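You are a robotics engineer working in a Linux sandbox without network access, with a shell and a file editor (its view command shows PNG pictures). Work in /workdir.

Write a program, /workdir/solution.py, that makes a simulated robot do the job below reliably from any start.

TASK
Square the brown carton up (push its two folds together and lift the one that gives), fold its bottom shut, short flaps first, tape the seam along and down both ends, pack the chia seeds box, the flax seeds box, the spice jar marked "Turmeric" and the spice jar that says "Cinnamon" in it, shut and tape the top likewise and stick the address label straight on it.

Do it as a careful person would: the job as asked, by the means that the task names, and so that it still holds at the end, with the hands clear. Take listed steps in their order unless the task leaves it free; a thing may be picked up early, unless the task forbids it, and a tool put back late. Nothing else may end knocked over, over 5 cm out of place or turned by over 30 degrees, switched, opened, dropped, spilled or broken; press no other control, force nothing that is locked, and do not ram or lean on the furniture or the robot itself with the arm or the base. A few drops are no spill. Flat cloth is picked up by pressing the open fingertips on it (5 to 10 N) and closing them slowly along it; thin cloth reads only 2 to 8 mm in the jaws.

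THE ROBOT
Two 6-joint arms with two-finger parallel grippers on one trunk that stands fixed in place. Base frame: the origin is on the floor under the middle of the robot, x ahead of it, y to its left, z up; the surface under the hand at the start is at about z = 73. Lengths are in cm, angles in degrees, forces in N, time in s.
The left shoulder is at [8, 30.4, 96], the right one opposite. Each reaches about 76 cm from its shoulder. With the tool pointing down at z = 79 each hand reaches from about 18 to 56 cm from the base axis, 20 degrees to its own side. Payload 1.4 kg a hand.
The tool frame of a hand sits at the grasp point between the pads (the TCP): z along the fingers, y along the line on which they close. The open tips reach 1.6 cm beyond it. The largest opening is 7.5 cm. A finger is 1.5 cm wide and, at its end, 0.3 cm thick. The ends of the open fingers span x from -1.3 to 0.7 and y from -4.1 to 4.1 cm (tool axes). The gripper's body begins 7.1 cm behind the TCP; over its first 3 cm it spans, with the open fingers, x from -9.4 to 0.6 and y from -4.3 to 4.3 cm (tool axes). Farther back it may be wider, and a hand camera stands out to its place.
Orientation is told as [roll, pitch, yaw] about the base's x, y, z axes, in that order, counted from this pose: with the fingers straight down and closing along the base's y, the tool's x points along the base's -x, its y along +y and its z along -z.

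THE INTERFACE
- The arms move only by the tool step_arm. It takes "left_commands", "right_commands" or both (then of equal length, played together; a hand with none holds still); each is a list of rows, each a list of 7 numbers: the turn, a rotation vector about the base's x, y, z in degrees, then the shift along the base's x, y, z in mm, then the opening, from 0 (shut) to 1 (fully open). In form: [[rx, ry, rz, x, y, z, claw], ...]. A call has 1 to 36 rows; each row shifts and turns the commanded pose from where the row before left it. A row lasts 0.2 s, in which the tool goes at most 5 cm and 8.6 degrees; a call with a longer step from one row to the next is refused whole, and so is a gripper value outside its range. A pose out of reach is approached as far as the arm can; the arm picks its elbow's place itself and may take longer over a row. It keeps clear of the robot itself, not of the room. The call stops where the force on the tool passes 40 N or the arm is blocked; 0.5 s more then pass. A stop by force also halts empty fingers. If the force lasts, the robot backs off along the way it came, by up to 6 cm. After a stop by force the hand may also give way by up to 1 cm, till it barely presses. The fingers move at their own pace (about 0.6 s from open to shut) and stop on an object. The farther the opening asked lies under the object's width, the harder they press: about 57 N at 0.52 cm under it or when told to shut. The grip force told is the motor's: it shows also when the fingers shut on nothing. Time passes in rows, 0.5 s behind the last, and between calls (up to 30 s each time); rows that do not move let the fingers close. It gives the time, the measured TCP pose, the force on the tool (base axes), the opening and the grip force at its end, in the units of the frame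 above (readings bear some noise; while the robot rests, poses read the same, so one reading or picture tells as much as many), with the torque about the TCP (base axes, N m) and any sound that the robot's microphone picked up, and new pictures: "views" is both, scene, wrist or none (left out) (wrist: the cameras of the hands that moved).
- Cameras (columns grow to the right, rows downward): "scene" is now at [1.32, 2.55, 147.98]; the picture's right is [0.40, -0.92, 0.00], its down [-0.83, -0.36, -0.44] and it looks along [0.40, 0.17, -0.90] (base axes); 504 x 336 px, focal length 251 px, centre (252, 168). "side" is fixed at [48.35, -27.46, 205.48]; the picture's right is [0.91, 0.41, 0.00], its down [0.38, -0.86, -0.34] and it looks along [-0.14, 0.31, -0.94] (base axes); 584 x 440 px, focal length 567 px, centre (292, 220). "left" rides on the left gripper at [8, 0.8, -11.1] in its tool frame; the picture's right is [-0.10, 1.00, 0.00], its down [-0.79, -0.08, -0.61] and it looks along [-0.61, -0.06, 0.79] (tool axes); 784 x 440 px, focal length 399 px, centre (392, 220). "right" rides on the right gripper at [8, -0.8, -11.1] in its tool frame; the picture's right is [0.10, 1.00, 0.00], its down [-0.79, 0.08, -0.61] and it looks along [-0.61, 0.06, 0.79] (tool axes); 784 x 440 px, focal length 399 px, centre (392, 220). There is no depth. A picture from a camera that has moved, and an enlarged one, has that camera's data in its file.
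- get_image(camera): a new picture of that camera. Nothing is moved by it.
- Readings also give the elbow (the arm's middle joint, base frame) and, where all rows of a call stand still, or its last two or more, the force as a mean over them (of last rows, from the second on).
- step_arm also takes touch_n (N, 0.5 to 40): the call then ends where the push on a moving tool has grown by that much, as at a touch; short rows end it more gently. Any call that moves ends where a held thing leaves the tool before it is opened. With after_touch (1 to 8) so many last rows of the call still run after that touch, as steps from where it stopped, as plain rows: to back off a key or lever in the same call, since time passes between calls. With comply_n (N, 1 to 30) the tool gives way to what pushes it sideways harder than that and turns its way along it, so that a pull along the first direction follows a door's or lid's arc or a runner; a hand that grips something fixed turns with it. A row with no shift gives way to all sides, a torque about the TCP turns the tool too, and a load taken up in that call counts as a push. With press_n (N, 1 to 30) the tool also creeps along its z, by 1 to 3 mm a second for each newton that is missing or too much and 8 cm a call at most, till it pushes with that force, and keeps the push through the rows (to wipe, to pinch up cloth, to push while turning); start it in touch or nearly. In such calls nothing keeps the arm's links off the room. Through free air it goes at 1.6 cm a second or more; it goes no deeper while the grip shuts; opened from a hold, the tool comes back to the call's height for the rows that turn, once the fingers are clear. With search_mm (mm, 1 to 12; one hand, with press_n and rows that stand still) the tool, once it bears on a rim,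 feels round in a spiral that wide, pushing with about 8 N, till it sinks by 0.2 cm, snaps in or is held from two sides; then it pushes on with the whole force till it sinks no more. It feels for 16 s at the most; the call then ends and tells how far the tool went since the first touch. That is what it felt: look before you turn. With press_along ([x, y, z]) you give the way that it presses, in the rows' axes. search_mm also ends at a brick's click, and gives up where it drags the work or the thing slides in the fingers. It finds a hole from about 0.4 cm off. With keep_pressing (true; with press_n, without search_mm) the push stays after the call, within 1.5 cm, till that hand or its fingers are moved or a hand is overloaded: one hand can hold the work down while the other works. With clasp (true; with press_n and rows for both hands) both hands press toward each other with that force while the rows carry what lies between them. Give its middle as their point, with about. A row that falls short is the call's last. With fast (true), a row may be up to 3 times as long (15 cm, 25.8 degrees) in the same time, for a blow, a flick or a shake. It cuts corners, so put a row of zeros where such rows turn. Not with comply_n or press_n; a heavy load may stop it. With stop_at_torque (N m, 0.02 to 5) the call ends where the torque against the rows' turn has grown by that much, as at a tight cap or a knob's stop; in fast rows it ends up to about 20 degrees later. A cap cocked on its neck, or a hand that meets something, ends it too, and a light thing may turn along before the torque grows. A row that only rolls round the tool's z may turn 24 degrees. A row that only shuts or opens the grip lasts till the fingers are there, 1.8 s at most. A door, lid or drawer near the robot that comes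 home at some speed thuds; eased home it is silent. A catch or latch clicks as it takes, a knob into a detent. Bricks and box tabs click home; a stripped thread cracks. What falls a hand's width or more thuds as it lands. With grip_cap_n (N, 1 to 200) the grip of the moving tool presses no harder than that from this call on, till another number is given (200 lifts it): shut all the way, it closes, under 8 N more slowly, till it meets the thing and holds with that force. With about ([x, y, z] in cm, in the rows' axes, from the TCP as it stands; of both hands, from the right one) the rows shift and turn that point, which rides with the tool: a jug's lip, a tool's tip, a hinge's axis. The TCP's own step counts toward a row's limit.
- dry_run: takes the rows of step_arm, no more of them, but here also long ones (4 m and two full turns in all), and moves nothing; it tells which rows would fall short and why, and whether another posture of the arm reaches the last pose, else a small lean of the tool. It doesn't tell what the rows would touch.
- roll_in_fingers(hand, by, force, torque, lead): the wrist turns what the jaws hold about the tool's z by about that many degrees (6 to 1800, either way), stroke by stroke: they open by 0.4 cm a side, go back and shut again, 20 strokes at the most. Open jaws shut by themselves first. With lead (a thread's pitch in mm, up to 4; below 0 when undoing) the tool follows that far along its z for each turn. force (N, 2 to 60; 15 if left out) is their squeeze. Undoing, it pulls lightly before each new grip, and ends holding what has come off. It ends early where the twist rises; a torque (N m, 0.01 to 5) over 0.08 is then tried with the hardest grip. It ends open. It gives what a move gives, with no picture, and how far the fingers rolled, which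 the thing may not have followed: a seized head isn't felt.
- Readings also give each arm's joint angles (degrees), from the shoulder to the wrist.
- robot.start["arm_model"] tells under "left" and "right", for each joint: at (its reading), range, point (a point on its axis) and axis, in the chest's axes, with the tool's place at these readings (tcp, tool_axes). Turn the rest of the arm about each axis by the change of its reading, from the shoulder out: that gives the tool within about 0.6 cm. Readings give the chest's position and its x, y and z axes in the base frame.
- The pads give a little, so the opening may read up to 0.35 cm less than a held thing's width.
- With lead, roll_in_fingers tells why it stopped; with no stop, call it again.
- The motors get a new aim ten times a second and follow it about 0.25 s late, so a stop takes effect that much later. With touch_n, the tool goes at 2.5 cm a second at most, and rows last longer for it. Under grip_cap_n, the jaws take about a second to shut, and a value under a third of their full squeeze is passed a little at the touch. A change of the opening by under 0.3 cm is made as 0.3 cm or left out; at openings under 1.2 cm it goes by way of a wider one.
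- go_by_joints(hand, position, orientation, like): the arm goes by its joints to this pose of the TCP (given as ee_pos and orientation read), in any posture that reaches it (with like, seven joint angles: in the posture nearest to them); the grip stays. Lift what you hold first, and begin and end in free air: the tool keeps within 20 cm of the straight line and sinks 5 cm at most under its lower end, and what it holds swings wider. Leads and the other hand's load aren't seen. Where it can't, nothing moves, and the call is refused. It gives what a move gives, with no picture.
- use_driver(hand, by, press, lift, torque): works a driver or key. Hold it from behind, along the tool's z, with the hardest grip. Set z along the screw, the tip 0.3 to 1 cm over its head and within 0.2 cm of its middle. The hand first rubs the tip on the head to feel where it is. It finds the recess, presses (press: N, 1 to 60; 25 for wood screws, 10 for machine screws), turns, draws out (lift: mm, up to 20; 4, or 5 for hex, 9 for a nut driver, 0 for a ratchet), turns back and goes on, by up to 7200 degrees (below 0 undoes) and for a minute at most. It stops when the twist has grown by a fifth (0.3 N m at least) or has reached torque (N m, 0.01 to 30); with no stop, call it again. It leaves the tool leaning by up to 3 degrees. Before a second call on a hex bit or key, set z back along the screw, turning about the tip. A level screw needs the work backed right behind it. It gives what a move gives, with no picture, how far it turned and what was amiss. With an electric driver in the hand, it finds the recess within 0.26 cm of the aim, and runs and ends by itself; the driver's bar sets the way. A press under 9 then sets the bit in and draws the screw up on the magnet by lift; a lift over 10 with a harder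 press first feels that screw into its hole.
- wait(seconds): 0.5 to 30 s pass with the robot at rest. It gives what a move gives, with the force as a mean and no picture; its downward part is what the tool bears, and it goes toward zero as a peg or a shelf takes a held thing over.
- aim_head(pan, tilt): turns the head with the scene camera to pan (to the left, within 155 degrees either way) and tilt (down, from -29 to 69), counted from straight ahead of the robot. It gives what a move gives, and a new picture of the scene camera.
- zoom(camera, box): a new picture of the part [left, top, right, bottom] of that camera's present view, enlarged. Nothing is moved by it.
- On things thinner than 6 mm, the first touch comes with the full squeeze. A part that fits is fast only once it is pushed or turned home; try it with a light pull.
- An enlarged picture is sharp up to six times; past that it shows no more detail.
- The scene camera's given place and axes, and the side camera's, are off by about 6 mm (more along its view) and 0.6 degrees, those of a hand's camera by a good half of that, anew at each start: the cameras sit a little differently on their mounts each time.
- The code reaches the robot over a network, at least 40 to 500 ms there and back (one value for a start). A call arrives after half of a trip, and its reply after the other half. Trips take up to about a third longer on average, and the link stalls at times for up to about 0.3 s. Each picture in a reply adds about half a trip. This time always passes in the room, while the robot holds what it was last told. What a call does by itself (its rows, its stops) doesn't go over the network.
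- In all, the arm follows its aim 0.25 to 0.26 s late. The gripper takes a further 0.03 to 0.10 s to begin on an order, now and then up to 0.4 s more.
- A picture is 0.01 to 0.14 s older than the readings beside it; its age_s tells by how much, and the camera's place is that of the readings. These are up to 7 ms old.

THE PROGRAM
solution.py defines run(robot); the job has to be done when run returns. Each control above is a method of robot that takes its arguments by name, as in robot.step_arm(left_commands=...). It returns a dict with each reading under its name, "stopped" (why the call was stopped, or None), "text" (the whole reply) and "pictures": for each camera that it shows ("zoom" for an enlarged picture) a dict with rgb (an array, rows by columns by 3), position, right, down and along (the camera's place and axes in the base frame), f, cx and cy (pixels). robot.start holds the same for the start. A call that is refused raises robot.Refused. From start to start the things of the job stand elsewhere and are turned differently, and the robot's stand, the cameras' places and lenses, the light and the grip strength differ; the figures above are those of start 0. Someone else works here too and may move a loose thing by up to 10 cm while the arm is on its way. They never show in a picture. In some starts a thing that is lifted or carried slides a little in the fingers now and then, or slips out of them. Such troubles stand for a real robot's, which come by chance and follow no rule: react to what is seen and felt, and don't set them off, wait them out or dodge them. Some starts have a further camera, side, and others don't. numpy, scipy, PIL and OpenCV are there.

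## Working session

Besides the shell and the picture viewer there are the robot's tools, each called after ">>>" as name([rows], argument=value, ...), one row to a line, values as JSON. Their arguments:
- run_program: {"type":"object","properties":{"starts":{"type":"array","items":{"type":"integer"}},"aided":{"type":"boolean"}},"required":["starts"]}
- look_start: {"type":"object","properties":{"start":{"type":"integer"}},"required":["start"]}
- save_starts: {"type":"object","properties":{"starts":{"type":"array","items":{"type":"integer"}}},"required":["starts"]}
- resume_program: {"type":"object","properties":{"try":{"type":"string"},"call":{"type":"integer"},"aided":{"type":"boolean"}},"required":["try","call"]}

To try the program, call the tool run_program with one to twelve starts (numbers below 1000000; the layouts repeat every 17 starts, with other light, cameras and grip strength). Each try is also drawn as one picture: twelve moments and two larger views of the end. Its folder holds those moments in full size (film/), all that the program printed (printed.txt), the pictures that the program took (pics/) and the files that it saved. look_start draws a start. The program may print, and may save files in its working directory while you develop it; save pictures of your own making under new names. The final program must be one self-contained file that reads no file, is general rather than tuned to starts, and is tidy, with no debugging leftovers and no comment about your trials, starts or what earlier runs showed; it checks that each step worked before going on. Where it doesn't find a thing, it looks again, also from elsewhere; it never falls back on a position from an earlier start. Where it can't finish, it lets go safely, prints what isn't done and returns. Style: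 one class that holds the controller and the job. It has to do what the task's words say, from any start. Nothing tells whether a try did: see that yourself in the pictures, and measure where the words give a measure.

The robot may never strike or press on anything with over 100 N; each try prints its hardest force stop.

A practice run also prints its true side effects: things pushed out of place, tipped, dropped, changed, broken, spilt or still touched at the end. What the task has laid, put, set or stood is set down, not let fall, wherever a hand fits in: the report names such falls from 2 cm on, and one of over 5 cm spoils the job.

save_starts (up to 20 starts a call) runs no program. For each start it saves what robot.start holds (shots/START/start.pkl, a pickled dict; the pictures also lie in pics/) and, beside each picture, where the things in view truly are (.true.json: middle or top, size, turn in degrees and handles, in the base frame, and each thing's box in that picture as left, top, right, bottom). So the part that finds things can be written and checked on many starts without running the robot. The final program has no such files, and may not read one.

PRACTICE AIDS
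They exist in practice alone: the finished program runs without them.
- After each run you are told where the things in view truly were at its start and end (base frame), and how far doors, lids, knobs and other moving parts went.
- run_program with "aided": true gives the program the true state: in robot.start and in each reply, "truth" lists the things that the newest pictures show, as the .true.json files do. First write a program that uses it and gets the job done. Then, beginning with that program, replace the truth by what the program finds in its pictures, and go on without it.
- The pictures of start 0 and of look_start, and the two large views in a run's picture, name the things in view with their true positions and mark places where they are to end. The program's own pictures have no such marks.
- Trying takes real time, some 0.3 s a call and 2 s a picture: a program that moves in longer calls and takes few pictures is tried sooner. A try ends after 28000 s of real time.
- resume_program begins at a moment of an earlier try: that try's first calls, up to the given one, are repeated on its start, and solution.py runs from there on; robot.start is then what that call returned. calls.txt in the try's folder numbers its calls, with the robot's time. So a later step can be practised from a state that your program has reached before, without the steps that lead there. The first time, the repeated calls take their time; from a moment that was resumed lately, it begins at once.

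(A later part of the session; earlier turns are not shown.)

>>> run_program(starts=[68,69,70,71,72,75,76,79,80,81,82,83], aided=true)

```text
start 68: the program ran to its end; ended at 607 s after 233 calls; force stops 0; side effects: none; picture: runs/083_start68/film.png
truly, at the start (base frame, cm): brown carton middle [33.4, -1.2, 73.2], turned -84.0 degrees; chia seeds box middle [35.5, 38.9, 77.2], turned -134.0 degrees; brown carton inside top [29.2, -1.6, 79.8], turned -84.0 degrees; flax seeds box middle [27.5, 31.7, 77.2], turned -143.0 degrees; spice jar middle [29.7, 45.1, 77.0], turned -128.0 degrees; spice jar middle [21.9, 38.1, 77.0], turned -146.0 degrees; address label middle [38.3, 27.9, 81.0], turned -138.0 degrees; lid middle [29.7, 45.1, 79.9], turned -128.0 degrees; lid middle [21.9, 38.1, 79.9], turned -146.0 degrees; brown carton left bottom flap middle [25.4, 0.6, 73.8], turned to 0.0 degrees (shut 90.0, open 0.0); brown carton front bottom flap middle [25.3, -2.0, 73.2], turned to 0.0 degrees (shut 90.0, open 0.0); brown carton left wall middle [33.1, 1.3, 73.8], turned to 2.0 degrees (shut 90.0, open 0.0); label feeder middle [40.9, 25.0, 77.2], turned -138.0 degrees; parcel parts tray middle [34.3, 32.4, 73.4], turned -138.0 degrees; brown carton left top flap middle [40.8, 2.1, 73.8], turned to 0.0 degrees (shut 90.0, open 0.0); brown carton back bottom flap middle [26.5, -14.9, 74.0], turned to 0.0 degrees (shut 90.0, open 0.0)
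truly, at the end (base frame, cm): brown carton middle [55.2, 44.0, 86.1], turned 113.0 degrees; chia seeds box middle [35.5, 38.9, 77.2], turned -134.0 degrees; brown carton inside top [50.9, 42.2, 79.6], turned 113.0 degrees; flax seeds box middle [27.5, 31.7, 77.2], turned -143.0 degrees; spice jar middle [29.7, 45.1, 77.0], turned -128.0 degrees; spice jar middle [21.9, 38.1, 77.0], turned -146.0 degrees; address label middle [38.3, 27.9, 81.0], turned -138.0 degrees; lid middle [29.7, 45.1, 79.9], turned -128.0 degrees; lid middle [21.9, 38.1, 79.9], turned -146.0 degrees; brown carton right bottom flap middle [43.2, 51.5, 80.4], turned to -0.0 degrees (shut 90.0, open 0.0); red tape gun middle [32.9, -42.2, 76.4], turned 1.0 degrees; parcel fittings tray middle [33.0, -42.7, 73.4], turned -89.0 degrees; brown carton front bottom flap middle [47.7, 40.8, 86.6], turned to -1.0 degrees (shut 90.0, open 0.0); brown carton right wall middle [50.3, 54.5, 79.9], turned to 68.3 degrees (shut 90.0, open 0.0); brown carton back bottom flap middle [45.1, 45.0, 74.0], turned to -1.5 degrees (shut 90.0, open 0.0); parcel parts tray middle [34.3, 32.4, 73.4], turned -138.0 degrees
truly, parts that move: brown carton left bottom flap turns from 90 (shut) to 0 (open) degrees: 0 at the start, -1.4 to 0.5 on the way, -0.2 at the end; brown carton front bottom flap turns from 90 (shut) to 0 (open) degrees: 0 at the start, -1 to 0.3 on the way, -1 at the end; brown carton left wall turns from 90 (shut) to 0 (open) degrees: 2 at the start, 2 to 108 on the way, 59.3 at the end; brown carton left top flap turns from 90 (shut) to 0 (open) degrees: 0 at the start, 0 to 1.2 on the way, 1.2 at the end; brown carton back bottom flap turns from 90 (shut) to 0 (open) degrees: 0 at the start,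 -14.3 to 0 on the way, -1.5 at the end; brown carton front top flap turns from 90 (shut) to 0 (open) degrees: 0 at the start, 0 to 0 on the way, 0 at the end; brown carton back wall turns from 90 (shut) to 0 (open) degrees: 178 at the start, 49.2 to 178 on the way, 120.7 at the end; brown carton back top flap turns from 90 (shut) to 0 (open) degrees: 0 at the start, 0 to 0 on the way, 0 at the end
   TROUBLE the carton is no longer where it was
   TROUBLE lost sight of the carton
Gave up: lost sight of the carton. Not done: square the carton up, stand the carton bottom

start 69: the program ran to its end; ended at 1619 s after 626 calls; force stops 0; side effects: none; picture: runs/083_start69/film.png
truly, at the start (base frame, cm): brown carton middle [40.9, -8.2, 73.2], turned -102.0 degrees; chia seeds box middle [47.4, 16.7, 77.2], turned 97.0 degrees; brown carton inside top [36.8, -7.4, 79.8], turned -102.0 degrees; flax seeds box middle [46.8, 27.3, 77.2], turned 88.0 degrees; spice jar middle [55.9, 17.3, 77.0], turned 103.0 degrees; spice jar middle [55.3, 27.8, 77.0], turned 85.0 degrees; address label middle [37.0, 21.3, 81.0], turned 93.0 degrees; brown carton left bottom flap middle [33.8, -4.2, 73.8], turned to 0.0 degrees (shut 90.0, open 0.0); brown carton front bottom flap middle [32.9, -6.6, 73.2], turned to 0.0 degrees (shut 90.0, open 0.0); brown carton back bottom flap middle [30.3, -19.3, 74.0], turned to 0.0 degrees (shut 90.0, open 0.0); brown carton left wall middle [41.4, -5.8, 73.8], turned to 2.0 degrees (shut 90.0, open 0.0); brown carton back wall middle [38.3, -20.9, 74.0], turned to 178.0 degrees (shut 90.0, open 0.0); brown carton left top flap middle [49.0, -7.3, 73.8], turned to 0.0 degrees (shut 90.0, open 0.0); brown carton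 front top flap middle [48.9, -9.8, 73.2], turned to 0.0 degrees (shut 90.0, open 0.0); brown carton back top flap middle [46.3, -22.6, 74.0], turned to 0.0 degrees (shut 90.0, open 0.0); label feeder middle [33.2, 21.1, 77.2], turned 93.0 degrees
truly, at the end (base frame, cm): brown carton middle [52.2, -14.5, 78.0], turned -48.0 degrees; chia seeds box middle [51.3, -19.9, 77.4], turned -139.0 degrees; brown carton inside top [47.2, -19.0, 73.8], turned -48.0 degrees; flax seeds box middle [47.0, -15.1, 77.4], turned -138.0 degrees; spice jar middle [46.6, -23.4, 77.2], turned 25.0 degrees; spice jar middle [43.1, -19.0, 77.2], turned -139.0 degrees; address label middle [49.3, -16.7, 83.0], turned 43.0 degrees; red tape gun middle [45.0, -49.9, 76.4], turned 25.0 degrees; parcel fittings tray middle [44.3, -49.3, 73.4], turned -79.0 degrees; label feeder middle [33.2, 21.1, 77.2], turned 93.0 degrees; brown carton back wall middle [42.3, -23.5, 78.0], turned to 90.5 degrees (shut 90.0, open 0.0); brown carton back top flap middle [44.8, -21.3, 82.8], turned to 90.3 degrees (shut 90.0, open 0.0); lid middle [46.6, -23.4, 80.1], turned 25.0 degrees
truly, parts that move: brown carton left bottom flap turns from 90 (shut) to 0 (open) degrees: 0 at the start, 0 to 108.9 on the way, 89.6 at the end; brown carton front bottom flap turns from 90 (shut) to 0 (open) degrees: 0 at the start, -1 to 90.4 on the way, 90 at the end; brown carton back bottom flap turns from 90 (shut) to 0 (open) degrees: 0 at the start, -13.6 to 90.4 on the way, 90 at the end; brown carton left wall turns from 90 (shut) to 0 (open) degrees: 2 at the start, 2 to 91.6 on the way, 89.5 at the end; brown carton back wall turns from 90 (shut) to 0 (open) degrees: 178 at the start, 45 to 178 on the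 way, 90.5 at the end; brown carton left top flap turns from 90 (shut) to 0 (open) degrees: 0 at the start, 0 to 100.1 on the way, 89.9 at the end; brown carton front top flap turns from 90 (shut) to 0 (open) degrees: 0 at the start, -12.4 to 90.4 on the way, 90.3 at the end; brown carton back top flap turns from 90 (shut) to 0 (open) degrees: 0 at the start, 0 to 90.4 on the way, 90.3 at the end
   TROUBLE found no way to press the label on
Gave up: found no way to press the label on. Not done: stick the label on, put the tape gu

start 70: the program ran to its end; ended at 1678 s after 602 calls; force stops 0; side effects: none; picture: runs/083_start70/film.png
truly, at the start (base frame, cm): brown carton middle [40.4, -9.9, 73.2], turned -94.0 degrees; chia seeds box middle [32.5, 17.2, 77.2], turned 21.0 degrees; brown carton inside top [36.2, -9.7, 79.8], turned -94.0 degrees; flax seeds box middle [42.7, 20.4, 77.2], turned 12.0 degrees; spice jar middle [35.2, 9.1, 77.0], turned 27.0 degrees; spice jar middle [45.2, 12.2, 77.0], turned 9.0 degrees; address label middle [34.5, 28.4, 81.0], turned 17.0 degrees; lid middle [35.2, 9.1, 79.9], turned 27.0 degrees; lid middle [45.2, 12.2, 79.9], turned 9.0 degrees; brown carton left bottom flap middle [32.8, -6.9, 73.8], turned to 0.0 degrees (shut 90.0, open 0.0); brown carton front bottom flap middle [32.2, -9.4, 73.2], turned to 0.0 degrees (shut 90.0, open 0.0); label feeder middle [33.3, 32.0, 77.2], turned 17.0 degrees; parcel parts tray middle [36.3, 22.6, 73.4], turned 17.0 degrees; brown carton left wall middle [40.5, -7.4, 73.8], turned to 2.0 degrees (shut 90.0, open 0.0); brown carton back bottom flap middle [31.4, -22.4, 74.0], turned to 0.0 degrees (shut 90.0, open 0.0); brown carton back wall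 middle [39.5, -22.9, 74.0], turned to 178.0 degrees (shut 90.0, open 0.0)
truly, at the end (base frame, cm): brown carton middle [51.9, -14.5, 78.0], turned -48.0 degrees; chia seeds box middle [51.0, -19.8, 77.4], turned 41.0 degrees; brown carton inside top [46.9, -19.0, 73.8], turned -48.0 degrees; flax seeds box middle [46.5, -15.3, 77.4], turned 42.0 degrees; spice jar middle [47.0, -23.8, 77.2], turned 99.0 degrees; spice jar middle [42.5, -18.8, 77.2], turned 81.0 degrees; address label middle [48.9, -16.6, 83.0], turned -136.0 degrees; red tape gun middle [38.1, -45.3, 76.4], turned -3.0 degrees; parcel fittings tray middle [37.9, -45.6, 73.4], turned -93.0 degrees; label feeder middle [33.4, 32.0, 77.2], turned 17.0 degrees; brown carton back wall middle [42.0, -23.5, 78.0], turned to 90.4 degrees (shut 90.0, open 0.0); brown carton back top flap middle [44.4, -21.3, 82.8], turned to 90.2 degrees (shut 90.0, open 0.0); lid middle [47.0, -23.8, 80.2], turned 99.0 degrees; parcel parts tray middle [36.3, 22.6, 73.4], turned 17.0 degrees
truly, parts that move: brown carton left bottom flap turns from 90 (shut) to 0 (open) degrees: 0 at the start, 0 to 108 on the way, 89.6 at the end; brown carton front bottom flap turns from 90 (shut) to 0 (open) degrees: 0 at the start, -1.5 to 90.4 on the way, 90 at the end; brown carton left wall turns from 90 (shut) to 0 (open) degrees: 2 at the start, 2 to 90.6 on the way, 89.6 at the end; brown carton back bottom flap turns from 90 (shut) to 0 (open) degrees: 0 at the start, -13.6 to 90.4 on the way, 90 at the end; brown carton back wall turns from 90 (shut) to 0 (open) degrees: 178 at the start, 45.9 to 178 on the way, 90.4 at the end; brown carton left top flap turns from 90 (shut) to 0 (open) degrees: 0 at the start, 0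 to 100.1 on the way, 89.9 at the end; brown carton front top flap turns from 90 (shut) to 0 (open) degrees: 0 at the start, -13 to 90.4 on the way, 90.2 at the end; brown carton back top flap turns from 90 (shut) to 0 (open) degrees: 0 at the start, 0 to 90.4 on the way, 90.2 at the end
The carton is packed, taped and labelled.

start 71: the program ran to its end; ended at 1893 s after 756 calls; force stops 0; side effects: none; picture: runs/083_start71/film.png
truly, at the start (base frame, cm): brown carton middle [47.2, -14.4, 73.2], turned -86.0 degrees; chia seeds box middle [43.1, 16.8, 77.2], turned -76.0 degrees; brown carton inside top [43.0, -14.6, 79.8], turned -86.0 degrees; flax seeds box middle [45.0, 6.3, 77.2], turned -85.0 degrees; spice jar middle [34.7, 15.1, 77.0], turned -70.0 degrees; spice jar middle [36.6, 4.7, 77.0], turned -88.0 degrees; address label middle [53.9, 13.5, 81.0], turned -80.0 degrees; lid middle [36.6, 4.7, 79.9], turned -88.0 degrees; brown carton left bottom flap middle [39.3, -12.3, 73.8], turned to 0.0 degrees (shut 90.0, open 0.0); brown carton front bottom flap middle [39.1, -14.9, 73.2], turned to 0.0 degrees (shut 90.0, open 0.0); brown carton back bottom flap middle [39.9, -27.8, 74.0], turned to 0.0 degrees (shut 90.0, open 0.0); brown carton left wall middle [47.1, -11.9, 73.8], turned to 2.0 degrees (shut 90.0, open 0.0); brown carton back wall middle [48.0, -27.3, 74.0], turned to 178.0 degrees (shut 90.0, open 0.0); lid middle [34.7, 15.1, 79.9], turned -70.0 degrees; brown carton left top flap middle [54.8, -11.4, 73.8], turned to 0.0 degrees (shut 90.0, open 0.0); brown carton front top flap middle [55.3, -13.9, 73.2], turned to 0.0 degrees (shut 90.0, open 0.0)
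truly, at the end (base frame, cm): brown carton middle [51.3, -15.1, 78.0], turned -50.0 degrees; chia seeds box middle [50.1, -20.4, 77.4], turned -140.0 degrees; brown carton inside top [46.2, -19.5, 73.8], turned -50.0 degrees; flax seeds box middle [45.9, -15.9, 77.4], turned 40.0 degrees; spice jar middle [46.3, -24.6, 77.2], turned -165.0 degrees; spice jar middle [41.5, -19.2, 77.2], turned -92.0 degrees; address label middle [48.7, -17.7, 83.0], turned -140.0 degrees; parcel fittings tray middle [48.9, -50.3, 73.4], turned -89.0 degrees; red tape gun middle [49.1, -49.6, 76.4], turned 0.0 degrees; brown carton back wall middle [41.2, -23.9, 78.0], turned to 90.5 degrees (shut 90.0, open 0.0); brown carton back top flap middle [43.7, -21.7, 82.8], turned to 90.2 degrees (shut 90.0, open 0.0); lid middle [46.3, -24.5, 80.2], turned -165.0 degrees
truly, parts that move: brown carton left bottom flap turns from 90 (shut) to 0 (open) degrees: 0 at the start, 0 to 103.4 on the way, 89.6 at the end; brown carton front bottom flap turns from 90 (shut) to 0 (open) degrees: 0 at the start, -5.4 to 90.4 on the way, 90 at the end; brown carton back bottom flap turns from 90 (shut) to 0 (open) degrees: 0 at the start, -13.9 to 90.4 on the way, 90 at the end; brown carton left wall turns from 90 (shut) to 0 (open) degrees: 2 at the start, 2 to 131.4 on the way, 89.5 at the end; brown carton back wall turns from 90 (shut) to 0 (open) degrees: 178 at the start, 48.6 to 178 on the way, 90.5 at the end; brown carton left top flap turns from 90 (shut) to 0 (open) degrees: 0 at the start, 0 to 98.3 on the way, 89.9 at the end; brown carton front top flap turns from 90 (shut) to 0 (open) degrees: 0 at the start, -9.9 to 90.4 on the way, 90.3 at the end; brown carton right bottom flap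 turns from 90 (shut) to 0 (open) degrees: -0 at the start, -1.1 to 109.3 on the way, 89.8 at the end
   TROUBLE the long flaps did not shut
The carton is packed, taped and labelled.

start 72: the program ran to its end; ended at 1736 s after 625 calls; force stops 0; side effects: none; picture: runs/083_start72/film.png
truly, at the start (base frame, cm): brown carton middle [51.7, -6.3, 73.2], turned -82.0 degrees; chia seeds box middle [52.4, 25.7, 77.2], turned -93.0 degrees; brown carton inside top [47.5, -6.9, 79.8], turned -82.0 degrees; flax seeds box middle [51.0, 15.1, 77.2], turned -102.0 degrees; spice jar middle [44.0, 26.6, 77.0], turned -87.0 degrees; spice jar middle [42.6, 16.2, 77.0], turned -105.0 degrees; address label middle [61.7, 19.2, 81.0], turned -97.0 degrees; lid middle [42.6, 16.2, 79.9], turned -105.0 degrees; lid middle [44.0, 26.6, 79.9], turned -87.0 degrees; brown carton left bottom flap middle [43.7, -4.9, 73.8], turned to 0.0 degrees (shut 90.0, open 0.0); brown carton front bottom flap middle [43.7, -7.5, 73.2], turned to 0.0 degrees (shut 90.0, open 0.0); brown carton back bottom flap middle [45.5, -20.3, 74.0], turned to 0.0 degrees (shut 90.0, open 0.0); brown carton left wall middle [51.4, -3.8, 73.8], turned to 2.0 degrees (shut 90.0, open 0.0); brown carton back wall middle [53.5, -19.2, 74.0], turned to 178.0 degrees (shut 90.0, open 0.0); parcel parts tray middle [55.7, 20.0, 73.4], turned -97.0 degrees; brown carton left top flap middle [59.0, -2.7, 73.8], turned to 0.0 degrees (shut 90.0, open 0.0)
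truly, at the end (base frame, cm): brown carton middle [50.7, -14.8, 78.0], turned -48.0 degrees; chia seeds box middle [49.6, -20.4, 77.4], turned -139.0 degrees; brown carton inside top [45.8, -19.2, 73.8], turned -48.0 degrees; flax seeds box middle [45.4, -15.4, 77.4], turned 42.0 degrees; spice jar middle [45.2, -24.0, 77.2], turned -76.0 degrees; spice jar middle [41.4, -19.2, 77.2], turned -48.0 degrees; address label middle [47.6, -16.9, 83.0], turned -138.0 degrees; brown carton back wall middle [40.8, -23.7, 78.0], turned to 90.5 degrees (shut 90.0, open 0.0); brown carton back top flap middle [43.3, -21.5, 82.8], turned to 90.2 degrees (shut 90.0, open 0.0); lid middle [45.2, -24.0, 80.2], turned -76.0 degrees
truly, parts that move: brown carton left bottom flap turns from 90 (shut) to 0 (open) degrees: 0 at the start, 0 to 105.7 on the way, 89.6 at the end; brown carton front bottom flap turns from 90 (shut) to 0 (open) degrees: 0 at the start, -3.6 to 90.4 on the way, 90 at the end; brown carton back bottom flap turns from 90 (shut) to 0 (open) degrees: 0 at the start, -13.2 to 90.4 on the way, 90 at the end; brown carton left wall turns from 90 (shut) to 0 (open) degrees: 2 at the start, 2 to 89.5 on the way, 89.5 at the end; brown carton back wall turns from 90 (shut) to 0 (open) degrees: 178 at the start, 47 to 178 on the way, 90.5 at the end; brown carton left top flap turns from 90 (shut) to 0 (open) degrees: 0 at the start, 0 to 100.1 on the way, 89.9 at the end; brown carton front top flap turns from 90 (shut) to 0 (open) degrees: 0 at the start, -11.7 to 90.4 on the way, 90.2 at the end; brown carton back top flap turns from 90 (shut) to 0 (open) degrees: 0 at the start, -0.1 to 90.4 on the way, 90.2 at the end
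   TROUBLE the long flaps did not shut
The carton is packed, taped and labelled.

start 75: the program ran to its end; ended at 1823 s after 626 calls; force stops 0; side effects: none; picture: runs/083_start75/film.png
truly, at the start (base frame, cm): brown carton middle [34.3, -18.7, 73.2], turned -83.0 degrees; chia seeds box middle [34.0, 18.4, 77.2], turned -86.0 degrees; brown carton inside top [30.1, -19.3, 79.8], turned -83.0 degrees; flax seeds box middle [34.1, 7.7, 77.2], turned -95.0 degrees; spice jar middle [25.5, 18.2, 77.0], turned -80.0 degrees; spice jar middle [25.6, 7.7, 77.0], turned -98.0 degrees; address label middle [44.1, 13.3, 81.0], turned -90.0 degrees; lid middle [25.5, 18.2, 79.9], turned -80.0 degrees; lid middle [25.6, 7.7, 79.9], turned -98.0 degrees; brown carton left wall middle [34.0, -16.2, 73.8], turned to 2.0 degrees (shut 90.0, open 0.0); brown carton left bottom flap middle [26.3, -17.2, 73.8], turned to 0.0 degrees (shut 90.0, open 0.0); brown carton front bottom flap middle [26.2, -19.7, 73.2], turned to 0.0 degrees (shut 90.0, open 0.0); brown carton left top flap middle [41.7, -15.3, 73.8], turned to 0.0 degrees (shut 90.0, open 0.0); brown carton front top flap middle [42.4, -17.7, 73.2], turned to 0.0 degrees (shut 90.0, open 0.0); parcel parts tray middle [38.0, 13.3, 73.4], turned -90.0 degrees; brown carton back wall middle [35.9, -31.6, 74.0], turned to 178.0 degrees (shut 90.0, open 0.0)
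truly, at the end (base frame, cm): brown carton middle [52.3, -14.7, 78.0], turned -49.0 degrees; chia seeds box middle [50.5, -19.0, 77.4], turned -139.0 degrees; brown carton inside top [47.3, -19.1, 73.8], turned -49.0 degrees; flax seeds box middle [47.2, -15.1, 77.4], turned 41.0 degrees; spice jar middle [46.7, -24.3, 77.2], turned 36.0 degrees; spice jar middle [42.5, -18.5, 77.2], turned -131.0 degrees; address label middle [44.9, -21.1, 83.0], turned -142.0 degrees; red tape gun middle [38.5, -56.1, 76.4], turned 0.0 degrees; parcel fittings tray middle [38.6, -56.4, 73.4], turned -90.0 degrees; brown carton back wall middle [42.2, -23.5, 78.0], turned to 90.3 degrees (shut 90.0, open 0.0); lid middle [46.7, -24.3, 80.2], turned 36.0 degrees; brown carton back top flap middle [44.7, -21.3, 82.8], turned to 90.2 degrees (shut 90.0, open 0.0)
truly, parts that move: brown carton left wall turns from 90 (shut) to 0 (open) degrees: 2 at the start, 2 to 135 on the way, 89.7 at the end; brown carton left bottom flap turns from 90 (shut) to 0 (open) degrees: 0 at the start, 0 to 109.3 on the way, 89.6 at the end; brown carton front bottom flap turns from 90 (shut) to 0 (open) degrees: 0 at the start, 0 to 90.4 on the way, 90 at the end; brown carton left top flap turns from 90 (shut) to 0 (open) degrees: 0 at the start, 0 to 99 on the way, 89.9 at the end; brown carton front top flap turns from 90 (shut) to 0 (open) degrees: 0 at the start, -9.2 to 90.4 on the way, 90.2 at the end; brown carton back wall turns from 90 (shut) to 0 (open) degrees: 178 at the start, 45 to 178 on the way, 90.3 at the end; brown carton back bottom flap turns from 90 (shut) to 0 (open) degrees: 0 at the start, -14.5 to 90.4 on the way, 90 at the end; brown carton back top flap turns from 90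 (shut) to 0 (open) degrees: 0 at the start, -0.3 to 90.4 on the way, 90.2 at the end
   TROUBLE an arm was stopped: stopped in row 7 (right hand): the held thing left the tool
The carton is packed, taped and labelled.

start 76: the program ran to its end; ended at 1572 s after 592 calls; force stops 0; side effects: none; picture: runs/083_start76/film.png
truly, at the start (base frame, cm): brown carton middle [35.7, -22.0, 73.2], turned -91.0 degrees; chia seeds box middle [35.7, 9.2, 77.2], turned -81.0 degrees; brown carton inside top [31.5, -22.0, 79.8], turned -91.0 degrees; flax seeds box middle [36.6, -1.5, 77.2], turned -90.0 degrees; spice jar middle [27.2, 8.2, 77.0], turned -75.0 degrees; spice jar middle [28.2, -2.2, 77.0], turned -93.0 degrees; address label middle [46.2, 4.9, 81.0], turned -85.0 degrees; lid middle [27.2, 8.2, 79.9], turned -75.0 degrees; lid middle [28.2, -2.2, 79.9], turned -93.0 degrees; brown carton left bottom flap middle [28.0, -19.4, 73.8], turned to 0.0 degrees (shut 90.0, open 0.0); brown carton left wall middle [35.7, -19.5, 73.8], turned to 2.0 degrees (shut 90.0, open 0.0); brown carton front bottom flap middle [27.5, -21.9, 73.2], turned to 0.0 degrees (shut 90.0, open 0.0); brown carton back bottom flap middle [27.4, -34.9, 74.0], turned to 0.0 degrees (shut 90.0, open 0.0); brown carton back wall middle [35.5, -35.0, 74.0], turned to 178.0 degrees (shut 90.0, open 0.0); brown carton left top flap middle [43.4, -19.6, 73.8], turned to 0.0 degrees (shut 90.0, open 0.0); brown carton front top flap middle [43.8, -22.1, 73.2], turned to 0.0 degrees (shut 90.0, open 0.0)
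truly, at the end (base frame, cm): brown carton middle [52.1, -17.7, 78.0], turned -51.0 degrees; chia seeds box middle [51.0, -22.9, 77.4], turned -142.0 degrees; brown carton inside top [46.9, -21.9, 73.8], turned -51.0 degrees; flax seeds box middle [46.5, -17.9, 77.4], turned -141.0 degrees; spice jar middle [46.2, -26.8, 77.2], turned -97.0 degrees; spice jar middle [42.3, -21.8, 77.2], turned -115.0 degrees; address label middle [49.1, -19.9, 83.0], turned -144.0 degrees; red tape gun middle [38.1, -64.8, 76.4], turned 5.0 degrees; parcel fittings tray middle [38.0, -64.1, 73.4], turned -90.0 degrees; brown carton back wall middle [41.8, -26.2, 78.0], turned to 90.4 degrees (shut 90.0, open 0.0); brown carton back top flap middle [44.3, -24.1, 82.8], turned to 90.3 degrees (shut 90.0, open 0.0); lid middle [46.1, -26.8, 80.2], turned -97.0 degrees; lid middle [42.3, -21.8, 80.2], turned -115.0 degrees; brown carton right top flap middle [50.6, -26.5, 82.4], turned to 89.9 degrees (shut 90.0, open 0.0)
truly, parts that move: brown carton left bottom flap turns from 90 (shut) to 0 (open) degrees: 0 at the start, 0 to 107 on the way, 89.6 at the end; brown carton left wall turns from 90 (shut) to 0 (open) degrees: 2 at the start, 2 to 134.1 on the way, 89.6 at the end; brown carton front bottom flap turns from 90 (shut) to 0 (open) degrees: 0 at the start, -1.4 to 90.4 on the way, 90 at the end; brown carton back bottom flap turns from 90 (shut) to 0 (open) degrees: 0 at the start, -14 to 90.4 on the way, 90 at the end; brown carton back wall turns from 90 (shut) to 0 (open) degrees: 178 at the start, 45.9 to 178 on the way, 90.4 at the end; brown carton left top flap turns from 90 (shut) to 0 (open) degrees: 0 at the start, 0 to 99.9 on the way, 89.9 at the end; brown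 carton front top flap turns from 90 (shut) to 0 (open) degrees: 0 at the start, -8.5 to 90.4 on the way, 90.3 at the end; brown carton back top flap turns from 90 (shut) to 0 (open) degrees: 0 at the start, 0 to 90.4 on the way, 90.3 at the end
   TROUBLE the left arm cannot reach that far
   TROUBLE the right arm cannot reach that far
The carton is packed, taped and labelled.

start 79: the program ran to its end; ended at 1815 s after 602 calls; force stops 0; side effects: none; picture: runs/083_start79/film.png
truly, at the start (base frame, cm): brown carton middle [41.4, -8.6, 73.2], turned -72.0 degrees; chia seeds box middle [46.1, 31.5, 77.2], turned -137.0 degrees; brown carton inside top [37.3, -9.9, 79.8], turned -72.0 degrees; flax seeds box middle [37.8, 24.7, 77.2], turned -146.0 degrees; spice jar middle [40.6, 37.9, 77.0], turned -131.0 degrees; spice jar middle [32.4, 31.3, 77.0], turned -149.0 degrees; address label middle [48.4, 20.3, 81.0], turned -141.0 degrees; lid middle [32.4, 31.3, 79.9], turned -149.0 degrees; brown carton left bottom flap middle [33.2, -8.5, 73.8], turned to 0.0 degrees (shut 90.0, open 0.0); brown carton front bottom flap middle [33.6, -11.1, 73.2], turned to 0.0 degrees (shut 90.0, open 0.0); lid middle [40.6, 37.9, 79.9], turned -131.0 degrees; brown carton left wall middle [40.6, -6.2, 73.8], turned to 2.0 degrees (shut 90.0, open 0.0); parcel parts tray middle [44.6, 25.1, 73.4], turned -141.0 degrees; label feeder middle [50.8, 17.4, 77.2], turned -141.0 degrees; brown carton back bottom flap middle [37.5, -23.4, 74.0], turned to 0.0 degrees (shut 90.0, open 0.0); brown carton left top flap middle [48.0, -3.9, 73.8], turned to 0.0 degrees (shut 90.0, open 0.0)
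truly, at the end (base frame, cm): brown carton middle [52.0, -14.4, 78.0], turned -49.0 degrees; chia seeds box middle [51.2, -19.7, 77.4], turned -130.0 degrees; brown carton inside top [46.9, -18.8, 73.8], turned -49.0 degrees; flax seeds box middle [46.7, -15.1, 77.4], turned -138.0 degrees; spice jar middle [47.7, -23.2, 77.2], turned -104.0 degrees; spice jar middle [42.8, -18.5, 77.2], turned -123.0 degrees; address label middle [48.5, -16.6, 83.0], turned -137.0 degrees; red tape gun middle [44.6, -46.1, 76.4], turned 2.0 degrees; parcel fittings tray middle [44.4, -46.3, 73.4], turned -88.0 degrees; brown carton back wall middle [42.0, -23.3, 78.0], turned to 90.4 degrees (shut 90.0, open 0.0); brown carton back top flap middle [44.5, -21.1, 82.8], turned to 90.2 degrees (shut 90.0, open 0.0)
truly, parts that move: brown carton left bottom flap turns from 90 (shut) to 0 (open) degrees: 0 at the start, 0 to 102.2 on the way, 89.6 at the end; brown carton front bottom flap turns from 90 (shut) to 0 (open) degrees: 0 at the start, -2.2 to 90.4 on the way, 90 at the end; brown carton left wall turns from 90 (shut) to 0 (open) degrees: 2 at the start, 2 to 134.1 on the way, 89.6 at the end; brown carton back bottom flap turns from 90 (shut) to 0 (open) degrees: 0 at the start, -13.7 to 90.4 on the way, 90 at the end; brown carton left top flap turns from 90 (shut) to 0 (open) degrees: 0 at the start, 0 to 99 on the way, 89.9 at the end; brown carton front top flap turns from 90 (shut) to 0 (open) degrees: 0 at the start, -10 to 90.4 on the way, 90.2 at the end; brown carton back wall turns from 90 (shut) to 0 (open) degrees: 178 at the start, 45.9 to 178 on the way, 90.4 at the end; brown carton back top flap turns from 90 (shut) to 0 (open) degrees: 0 at the start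, -1.6 to 90.4 on the way, 90.2 at the end
   TROUBLE something is in the way of the left hand
The carton is packed, taped and labelled.

start 80: the program ran to its end; ended at 780 s after 295 calls; force stops 0; side effects: kit carton is still touched; kit carton back bottom is still touched; picture: runs/083_start80/film.png
truly, at the start (base frame, cm): brown carton middle [40.8, -10.3, 73.2], turned 5.0 degrees; chia seeds box middle [40.4, 27.8, 77.2], turned -20.0 degrees; brown carton inside top [41.2, -14.5, 79.8], turned 5.0 degrees; flax seeds box middle [50.2, 23.5, 77.2], turned -29.0 degrees; spice jar middle [37.2, 20.0, 77.0], turned -14.0 degrees; spice jar middle [46.8, 15.7, 77.0], turned -32.0 degrees; address label middle [49.3, 35.0, 81.0], turned -24.0 degrees; brown carton left wall middle [38.3, -10.6, 73.8], turned to 2.0 degrees (shut 90.0, open 0.0); brown carton left top flap middle [37.7, -2.8, 73.8], turned to 0.0 degrees (shut 90.0, open 0.0); brown carton front top flap middle [40.1, -2.2, 73.2], turned to 0.0 degrees (shut 90.0, open 0.0); brown carton left bottom flap middle [39.0, -18.3, 73.8], turned to 0.0 degrees (shut 90.0, open 0.0); brown carton front bottom flap middle [41.5, -18.4, 73.2], turned to 0.0 degrees (shut 90.0, open 0.0); lid middle [37.2, 20.0, 79.9], turned -14.0 degrees; lid middle [46.8, 15.7, 79.9], turned -32.0 degrees; label feeder middle [50.8, 38.5, 77.2], turned -24.0 degrees; brown carton back wall middle [53.8, -9.2, 74.0], turned to 178.0 degrees (shut 90.0, open 0.0)
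truly, at the end (base frame, cm): brown carton middle [16.4, 48.7, 83.4], turned -113.0 degrees; chia seeds box middle [40.4, 27.9, 77.2], turned -20.0 degrees; flax seeds box middle [47.7, 26.7, 77.2], turned -25.0 degrees; spice jar middle [37.0, 20.0, 77.0], turned -15.0 degrees; spice jar middle [45.9, 22.5, 75.6], turned 52.0 degrees; address label middle [49.3, 35.0, 81.0], turned -24.0 degrees; brown carton back bottom flap middle [22.9, 59.2, 94.7], turned to -25.0 degrees (shut 90.0, open 0.0); brown carton right bottom flap middle [13.9, 49.5, 95.7], turned to 1.4 degrees (shut 90.0, open 0.0); brown carton back wall middle [26.7, 53.9, 90.2], turned to 76.7 degrees (shut 90.0, open 0.0); brown carton right wall middle [18.7, 44.6, 92.3], turned to 103.3 degrees (shut 90.0, open 0.0); brown carton front bottom flap middle [11.3, 53.9, 87.1], turned to -0.9 degrees (shut 90.0, open 0.0); brown carton left bottom flap middle [19.6, 63.0, 84.8], turned to 0.4 degrees (shut 90.0, open 0.0); brown carton back top flap middle [31.8, 48.7, 86.5], turned to -1.1 degrees (shut 90.0, open 0.0); brown carton left wall middle [24.5, 58.1, 81.3], turned to 103.3 degrees (shut 90.0, open 0.0); brown carton right top flap middle [23.5, 39.6, 88.8], turned to -1.1 degrees (shut 90.0, open 0.0); brown carton front top flap middle [21.6, 43.6, 79.7], turned to 1.6 degrees (shut 90.0, open 0.0)
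truly, parts that move: brown carton left wall turns from 90 (shut) to 0 (open) degrees: 2 at the start, 2 to 135 on the way, 103.3 at the end; brown carton left top flap turns from 90 (shut) to 0 (open) degrees: 0 at the start, 0 to 1.4 on the way, 0.8 at the end; brown carton front top flap turns from 90 (shut) to 0 (open) degrees: 0 at the start, 0 to 1.6 on the way, 1.6 at the end; brown carton left bottom flap turns from 90 (shut) to 0 (open) degrees: 0 at the start, 0 to 0.5 on the way, 0.4 at the end; brown carton front bottom flap turns from 90 (shut) to 0 (open) degrees: 0 at the start, -0.9 to 1.2 on the way, -0.9 at the end; brown carton back wall turns from 90 (shut) to 0 (open) degrees: 178 at the start, 45 to 178 on the way, 76.7 at the end; brown carton back top flap turns from 90 (shut) to 0 (open) degrees: 0 at the start, -1.2 to 0 on the way, -1.1 at the end; brown carton back bottom flap turns from 90 (shut) to 0 (open) degrees: 0 at the start, -36.7 to 0.6 on the way, -25 at the end
   TROUBLE an arm was stopped: stopped in row 12 (left hand): the held thing left the tool
   TROUBLE lost sight of the carton
   TROUBLE an arm was stopped: stopped in row 4 (left hand): the held thing left the tool;
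Gave up: lost sight of the carton. Not done: stand the carton bottom up, fold the short bo

start 81: the program ran to its end; ended at 541 s after 208 calls; force stops 0; side effects: none; picture: runs/083_start81/film.png
truly, at the start (base frame, cm): brown carton middle [51.3, -6.9, 73.2], turned -70.0 degrees; chia seeds box middle [55.8, 38.9, 77.2], turned -172.0 degrees; brown carton inside top [47.3, -8.3, 79.8], turned -70.0 degrees; flax seeds box middle [45.1, 38.1, 77.2], turned 179.0 degrees; spice jar middle [55.0, 47.3, 77.0], turned -166.0 degrees; spice jar middle [44.5, 46.6, 77.0], turned 176.0 degrees; address label middle [51.3, 28.4, 81.0], turned -176.0 degrees; brown carton left bottom flap middle [43.1, -7.1, 73.8], turned to 0.0 degrees (shut 90.0, open 0.0); lid middle [44.5, 46.6, 79.9], turned 176.0 degrees; brown carton front bottom flap middle [43.6, -9.6, 73.2], turned to 0.0 degrees (shut 90.0, open 0.0); brown carton left wall middle [50.4, -4.5, 73.8], turned to 2.0 degrees (shut 90.0, open 0.0); lid middle [55.0, 47.3, 79.9], turned -166.0 degrees; brown carton left top flap middle [57.7, -1.9, 73.8], turned to 0.0 degrees (shut 90.0, open 0.0); brown carton back bottom flap middle [48.0, -21.8, 74.0], turned to 0.0 degrees (shut 90.0, open 0.0); label feeder middle [51.6, 24.6, 77.2], turned -176.0 degrees; brown carton front top flap middle [58.9, -4.1, 73.2], turned to 0.0 degrees (shut 90.0, open 0.0)
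truly, at the end (base frame, cm): brown carton middle [-1.8, 90.4, 11.4], turned -65.0 degrees; chia seeds box middle [55.5, 41.8, 77.4], turned -178.0 degrees; brown carton inside top [-7.7, 87.6, 7.0], turned -65.0 degrees; flax seeds box middle [45.1, 38.0, 77.2], turned 179.0 degrees; spice jar middle [55.0, 47.3, 77.0], turned -166.0 degrees; spice jar middle [44.5, 46.6, 77.0], turned 176.0 degrees; address label middle [51.3, 28.4, 81.0], turned -176.0 degrees; lid middle [44.5, 46.6, 79.9], turned 176.0 degrees; parcel fittings tray middle [49.2, -45.0, 73.4], turned -86.0 degrees; red tape gun middle [49.0, -44.5, 76.4], turned 4.0 degrees; lid middle [55.0, 47.3, 79.9], turned -166.0 degrees
truly, parts that move: brown carton left bottom flap turns from 90 (shut) to 0 (open) degrees: 0 at the start, 0 to 1.3 on the way, 1.3 at the end; brown carton front bottom flap turns from 90 (shut) to 0 (open) degrees: 0 at the start, 0 to 1.1 on the way, 1.1 at the end; brown carton left wall turns from 90 (shut) to 0 (open) degrees: 2 at the start, 2 to 135 on the way, 90.3 at the end; brown carton left top flap turns from 90 (shut) to 0 (open) degrees: 0 at the start, 0 to 1.2 on the way, 0.9 at the end; brown carton back bottom flap turns from 90 (shut) to 0 (open) degrees: 0 at the start, -28 to 0 on the way, -25.8 at the end; brown carton front top flap turns from 90 (shut) to 0 (open) degrees: 0 at the start, 0 to 1.5 on the way, 1.5 at the end; brown carton back wall turns from 90 (shut) to 0 (open) degrees: 178 at the start, 45 to 178 on the way, 89.7 at the end; brown carton back top flap turns from 90 (shut) to 0 (open) degrees: 0 at the start, 0 to 0.1 on the way, 0.1 at the end
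  return _methods._mean(a, axis=axis, dtype=dtype,
  ret = um.true_divide(
   TROUBLE an arm was stopped: stopped in row 16 (left hand): the held thing left the tool
   TROUBLE lost sight of the carton
Gave up: lost sight of the carton. Not done: square the carton up, stand the carton bottom

start 82: the program ran to its end; ended at 1862 s after 698 calls; force stops 0; side effects: none; picture: runs/083_start82/film.png
truly, at the start (base frame, cm): brown carton middle [39.9, -26.1, 73.2], turned -88.0 degrees; chia seeds box middle [42.0, 12.3, 77.2], turned -93.0 degrees; brown carton inside top [35.7, -26.2, 79.9], turned -88.0 degrees; flax seeds box middle [40.7, 1.6, 77.2], turned -102.0 degrees; spice jar middle [33.5, 13.1, 77.0], turned -87.0 degrees; spice jar middle [32.2, 2.7, 77.0], turned -105.0 degrees; address label middle [51.4, 5.8, 81.0], turned -97.0 degrees; lid middle [33.5, 13.1, 79.9], turned -87.0 degrees; lid middle [32.2, 2.7, 79.9], turned -105.0 degrees; brown carton left bottom flap middle [32.1, -23.8, 73.8], turned to 0.0 degrees (shut 90.0, open 0.0); brown carton left wall middle [39.8, -23.6, 73.8], turned to 2.0 degrees (shut 90.0, open 0.0); brown carton front bottom flap middle [31.8, -26.3, 73.2], turned to -0.0 degrees (shut 90.0, open 0.0); brown carton left top flap middle [47.6, -23.3, 73.8], turned to 0.0 degrees (shut 90.0, open 0.0); parcel parts tray middle [45.3, 6.6, 73.4], turned -97.0 degrees; brown carton front top flap middle [48.1, -25.8, 73.2], turned to -0.0 degrees (shut 90.0, open 0.0); label feeder middle [55.1, 5.4, 77.2], turned -97.0 degrees
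truly, at the end (base frame, cm): brown carton middle [51.5, -15.9, 78.0], turned -52.0 degrees; chia seeds box middle [50.3, -20.9, 77.4], turned -142.0 degrees; brown carton inside top [46.2, -20.1, 73.8], turned -52.0 degrees; flax seeds box middle [46.3, -16.0, 77.4], turned 37.0 degrees; spice jar middle [45.4, -24.8, 77.2], turned -19.0 degrees; spice jar middle [41.4, -19.4, 77.2], turned -112.0 degrees; address label middle [51.4, 5.9, 81.0], turned -97.0 degrees; red tape gun middle [43.4, -62.8, 76.4], turned 21.0 degrees; parcel fittings tray middle [43.3, -61.9, 73.4], turned -88.0 degrees; brown carton back top flap middle [43.1, -22.7, 84.9], turned to 51.7 degrees (shut 90.0, open 0.0); brown carton back wall middle [41.0, -24.3, 78.0], turned to 90.5 degrees (shut 90.0, open 0.0); lid middle [45.4, -24.8, 80.2], turned -19.0 degrees
truly, parts that move: brown carton left bottom flap turns from 90 (shut) to 0 (open) degrees: 0 at the start, 0 to 111.5 on the way, 89.6 at the end; brown carton left wall turns from 90 (shut) to 0 (open) degrees: 2 at the start, 2 to 134.7 on the way, 89.5 at the end; brown carton front bottom flap turns from 90 (shut) to 0 (open) degrees: -0 at the start, -1.3 to 90.4 on the way, 90.2 at the end; brown carton left top flap turns from 90 (shut) to 0 (open) degrees: 0 at the start, 0 to 100 on the way, 87 at the end; brown carton front top flap turns from 90 (shut) to 0 (open) degrees: -0 at the start, -10.3 to 90.4 on the way, 51.7 at the end; brown carton back bottom flap turns from 90 (shut) to 0 (open) degrees: 0 at the start, -14.4 to 90.4 on the way, 90 at the end; brown carton back wall turns from 90 (shut) to 0 (open) degrees: 178 at the start, 45.3 to 178 on the way, 90.5 at the end; brown carton back top flap turns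 from 90 (shut) to 0 (open) degrees: 0 at the start, -0.4 to 90.4 on the way, 51.7 at the end
   TROUBLE the long flaps did not shut
Gave up: the long flaps did not shut. Not done: tape the top, stick the label on, put the

start 83: the program ran to its end; ended at 1759 s after 694 calls; force stops 0; side effects: none; picture: runs/083_start83/film.png
truly, at the start (base frame, cm): brown carton middle [51.7, -17.8, 73.2], turned -101.0 degrees; chia seeds box middle [50.8, 9.1, 77.2], turned 46.0 degrees; brown carton inside top [47.6, -17.0, 79.8], turned -101.0 degrees; flax seeds box middle [58.8, 16.2, 77.2], turned 37.0 degrees; spice jar middle [56.6, 2.9, 77.0], turned 52.0 degrees; spice jar middle [64.4, 9.9, 77.0], turned 34.0 degrees; address label middle [47.9, 20.1, 81.0], turned 42.0 degrees; brown carton left bottom flap middle [44.6, -13.9, 73.8], turned to 0.0 degrees (shut 90.0, open 0.0); brown carton front bottom flap middle [43.8, -16.3, 73.2], turned to 0.0 degrees (shut 90.0, open 0.0); brown carton back bottom flap middle [41.3, -29.0, 74.0], turned to 0.0 degrees (shut 90.0, open 0.0); brown carton left wall middle [52.2, -15.4, 73.8], turned to 2.0 degrees (shut 90.0, open 0.0); brown carton right bottom flap middle [41.2, -31.5, 73.4], turned to -0.0 degrees (shut 90.0, open 0.0); brown carton back wall middle [49.2, -30.6, 74.0], turned to 178.0 degrees (shut 90.0, open 0.0); lid middle [56.6, 2.9, 79.9], turned 52.0 degrees; label feeder middle [45.4, 23.0, 77.2], turned 42.0 degrees; brown carton left top flap middle [59.8, -16.8, 73.8], turned to 0.0 degrees (shut 90.0, open 0.0)
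truly, at the end (base frame, cm): brown carton middle [51.8, -14.7, 78.0], turned -49.0 degrees; chia seeds box middle [50.9, -20.3, 77.4], turned -140.0 degrees; brown carton inside top [46.7, -19.0, 73.8], turned -49.0 degrees; flax seeds box middle [46.7, -15.5, 77.4], turned 39.0 degrees; spice jar middle [46.3, -24.0, 77.2], turned -59.0 degrees; spice jar middle [42.2, -18.7, 77.2], turned -73.0 degrees; address label middle [48.9, -17.4, 83.0], turned 42.0 degrees; red tape gun middle [51.4, -57.6, 76.4], turned 25.0 degrees; parcel fittings tray middle [53.3, -56.9, 73.4], turned -88.0 degrees; brown carton back wall middle [41.7, -23.4, 78.0], turned to 90.3 degrees (shut 90.0, open 0.0); brown carton back top flap middle [44.2, -21.3, 82.8], turned to 90.3 degrees (shut 90.0, open 0.0); lid middle [46.3, -23.9, 80.2], turned -59.0 degrees
truly, parts that move: brown carton left bottom flap turns from 90 (shut) to 0 (open) degrees: 0 at the start, 0 to 106.8 on the way, 89.6 at the end; brown carton front bottom flap turns from 90 (shut) to 0 (open) degrees: 0 at the start, 0 to 90.4 on the way, 90 at the end; brown carton back bottom flap turns from 90 (shut) to 0 (open) degrees: 0 at the start, -9.1 to 90.4 on the way, 90 at the end; brown carton left wall turns from 90 (shut) to 0 (open) degrees: 2 at the start, 2 to 135 on the way, 89.7 at the end; brown carton right bottom flap turns from 90 (shut) to 0 (open) degrees: -0 at the start, -2.3 to 104.4 on the way, 89.8 at the end; brown carton back wall turns from 90 (shut) to 0 (open) degrees: 178 at the start, 45 to 178 on the way, 90.3 at the end; brown carton left top flap turns from 90 (shut) to 0 (open) degrees: 0 at the start, 0 to 99.9 on the way, 89.9 at the end; brown carton front top flap turns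 from 90 (shut) to 0 (open) degrees: 0 at the start, -8.7 to 90.4 on the way, 90.3 at the end
   TROUBLE something is in the way of the left hand
   TROUBLE found no way to press the label on
Gave up: found no way to press the label on. Not done: stick the label on, put the tape gu
```

```bash
cd /workdir; for s in 68 80 81; do echo == $s; sed -n '/00look/,$p' runs/083_start$s/log.txt | grep -v "overlap" | sed 's/; the commanded pose.*//; s/  */ /g' | cut -c1-230 | head -24; done
```

```text
== 68
[69] 00looktablover t=166 real=222 cpu=33
 confirm carton 0.43 622
 confirm carton 0.40 739
 confirm carton 0.47 329
 pinned 0.33 0.16
 m q=1.38 at [45.3 -4.9 79.8] yaw -87.6 skew 19 up [ 0. 0. -0. 0.] [122] C=[45.2, -4.8, 73.2] yaw -88.0 tilt 0
 confirm carton 0.35 588
 m q=1.38 at [46. -6.5 79.8] yaw -84.3 skew 81 up [ 0. 0. -0. 0.] [135] C=[45.9, -6.4, 73.2] yaw -84.0 tilt 0
 confirm carton 0.38 675
 m q=1.37 at [46.9 -8.2 79.8] yaw -80.4 skew 82 up [ 0. 0. -0. 0.] [149] C=[46.7, -8.1, 73.2] yaw -81.0 tilt 0
 confirm carton 0.37 732
 m q=-0.90 at [ 52.6 -21.5 79.8] yaw -88.4 skew 80 up [ 0. 0. -0. 0.] [164] C=[55.7, 33.0, 86.2] yaw 42.0 tilt 109 backB=-2
 SEARCH q=0.92 at [59.1 38.7 79.8] yaw -78.7 skew 96 up [0. 0. 0. 0.] [169] C=[55.7, 33.0, 86.2] yaw 42.0 tilt 109 backB=-2
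 confirm carton 0.03 663
[173] in ['square_up', 'align_carton', 'lead_carton', 'take_flap', 'confirm_carton', 'confirm']
 TROUBLE the carton is no longer where it was
 SEARCH q=0.72 at [53.5 41.3 79.8] yaw -87.3 skew 85 up [ 0. 0. -0. 0.] [187] C=[55.2, 44.0, 86.1] yaw 113.0 tilt 177 rightW=68
 TROUBLE lost sight of the carton
 SEARCH q=0.73 at [53.5 41.3 79.8] yaw -86.9 skew 85 up [ 0. 0. -0. 0.] [201] C=[55.2, 44.0, 86.1] yaw 113.0 tilt 177 rightW=68
 TROUBLE lost sight of the carton
 SEARCH q=0.72 at [53.5 41.2 79.8] yaw -87.2 skew 85 up [ 0. 0. -0. 0.] [215] C=[55.2, 44.0, 86.1] yaw 113.0 tilt 177 rightW=68
 TROUBLE lost sight of the carton
 SEARCH q=0.72 at [53.5 41.2 79.8] yaw -87.0 skew 85 up [0. 0. 0. 0.] [229] C=[55.2, 44.0, 86.1] yaw 113.0 tilt 177 rightW=68
 TROUBLE lost sight of the carton
== 80
[66] 00looktablover t=173 real=246 cpu=35
 confirm carton 0.34 737
 confirm carton 0.38 711
 confirm carton 0.49 304
 pinned 0.06 0.17
 m q=1.38 at [50.1 -9.1 79.8] yaw -87.5 skew 19 up [ 0. -0. 0. 0.] [116] C=[50.1, -8.9, 73.2] yaw -87.0 tilt 0
 confirm carton 0.35 658
 m q=1.35 at [ 50.8 -10.3 79.8] yaw -84.0 skew 78 up [ 0. 0. -0. 0.] [130] C=[50.8, -10.2, 73.2] yaw -84.0 tilt 0
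 confirm carton 0.37 722
 m q=1.36 at [ 51.8 -12. 79.8] yaw -80.2 skew 88 up [ 0. -0. -0. 0.] [144] C=[51.9, -12.0, 73.2] yaw -80.0 tilt 0
[144] 01squaup t=476 real=549 cpu=50
 confirm carton 0.36 738
 m q=-0.75 at [ 50. -19. 79.8] yaw -89.4 skew 87 up [ 0. -0. -0. 0.] [159] C=[56.8, -0.4, 73.2] yaw -154.0 tilt 0
 SEARCH q=1.33 at [56.8 -0.3 79.8] yaw -153.8 skew 89 up [-0. -0. 0. 0.] [164] C=[56.8, -0.4, 73.2] yaw -154.0 tilt 0
 confirm carton 0.38 724
[176] STOP ["left joints allow a turn about the tool's z of: [130.0, -110.0]", 'stopped in row 12 (left hand): the held thing left the tool
 left now [-44.2, 17.1, 0.0, 88.2, 63.8, 96.1, 11.4] F [-0.6, -0.9, -1.8]
[177] in ['set_upright', 'align_carton', 'park', 'travel', 'move', 'follow', 'send', 'send']
 TROUBLE an arm was stopped: stopped in row 12 (left hand): the held thing left the tool
 SEARCH q=0.65 at [ 13.9 -41.2 84.3] yaw -86.7 skew 93 up [42. 88. 36. 88.] [191] C=[16.9, 48.3, 84.1] yaw -122.0 tilt 39 backB=-37 rightW=72
 TROUBLE lost sight of the carton
 SEARCH q=0.62 at [ 14.1 -43.3 84.3] yaw -87.8 skew 95 up [90. 90. 90. 90.] [206] C=[16.4, 47.6, 83.6] yaw -107.0 tilt 49 backB=-25 rightW=97
 TROUBLE lost sight of the carton
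 SEARCH q=0.65 at [ 13.9 -41.2 84.3] yaw -86.7 skew 93 up [42. 88. 36. 88.] [220] C=[16.4, 47.6, 83.6] yaw -107.0 tilt 49 backB=-25 rightW=97
== 81
[65] 00looktablover t=163 real=209 cpu=32
 confirm carton 0.41 670
 confirm carton 0.48 328
 pinned -0.16 0.27
 m q=1.37 at [51.5 -7.6 79.8] yaw -91.4 skew 18 up [-0. 0. -0. 0.] [97] C=[51.9, -7.2, 73.2] yaw -91.0 tilt 0
 confirm carton 0.34 650
 m q=1.12 at [ 52.5 -13.2 79.8] yaw -86.6 skew 95 up [-0. 0. 0. 0.] [110] C=[52.8, -9.0, 73.2] yaw -87.0 tilt 0
 SEARCH q=1.36 at [52.3 -9.5 79.8] yaw -86.5 skew 78 up [-0. 0. -0. 0.] [115] C=[52.8, -9.0, 73.2] yaw -87.0 tilt 0
 confirm carton 0.38 684
[128] STOP ["left joints allow a turn about the tool's z of: [120.0, -120.0]", 'stopped in row 16 (left hand): the held thing left the tool
 left now [-56.3, 14.6, 0.0, 85.4, 73.6, 92.4, 2.6] F [1.8, 2.5, -0.1]
[129] in ['square_up', 'align_carton', 'park', 'travel', 'move', 'follow', 'send', 'send']
 TROUBLE an arm was stopped: stopped in row 16 (left hand): the held thing left the tool
 SEARCH q=0.37 at [85.3 26.6 84.3] yaw -159.2 skew 86 up [90. 90. -7. 90.] [147] C=[-1.8, 90.4, 11.4] yaw -65.0 tilt 92
 TROUBLE lost sight of the carton
 SEARCH q=0.37 at [85.3 26.6 84.3] yaw -159.2 skew 86 up [90. 90. -9. 90.] [168] C=[-1.8, 90.4, 11.4] yaw -65.0 tilt 92
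 TROUBLE lost sight of the carton
 SEARCH q=0.34 at [85.3 26.6 84.3] yaw -159.3 skew 86 up [90. 90. 90. 90.] [185] C=[-1.8, 90.4, 11.4] yaw -65.0 tilt 92
 TROUBLE lost sight of the carton
 SEARCH q=0.35 at [85.3 26.6 84.3] yaw -159.2 skew 86 up [90. 90. 90. 90.] [204] C=[-1.8, 90.4, 11.4] yaw -65.0 tilt 92
 TROUBLE lost sight of the carton
Gave up: lost sight of the carton. Not done: square the carton up, stand the carton bottom up, fold the short bottom flaps, fold the long bottom flaps, tape the bottom, tip the carton over, stand the carton upright, pack the chia 
```

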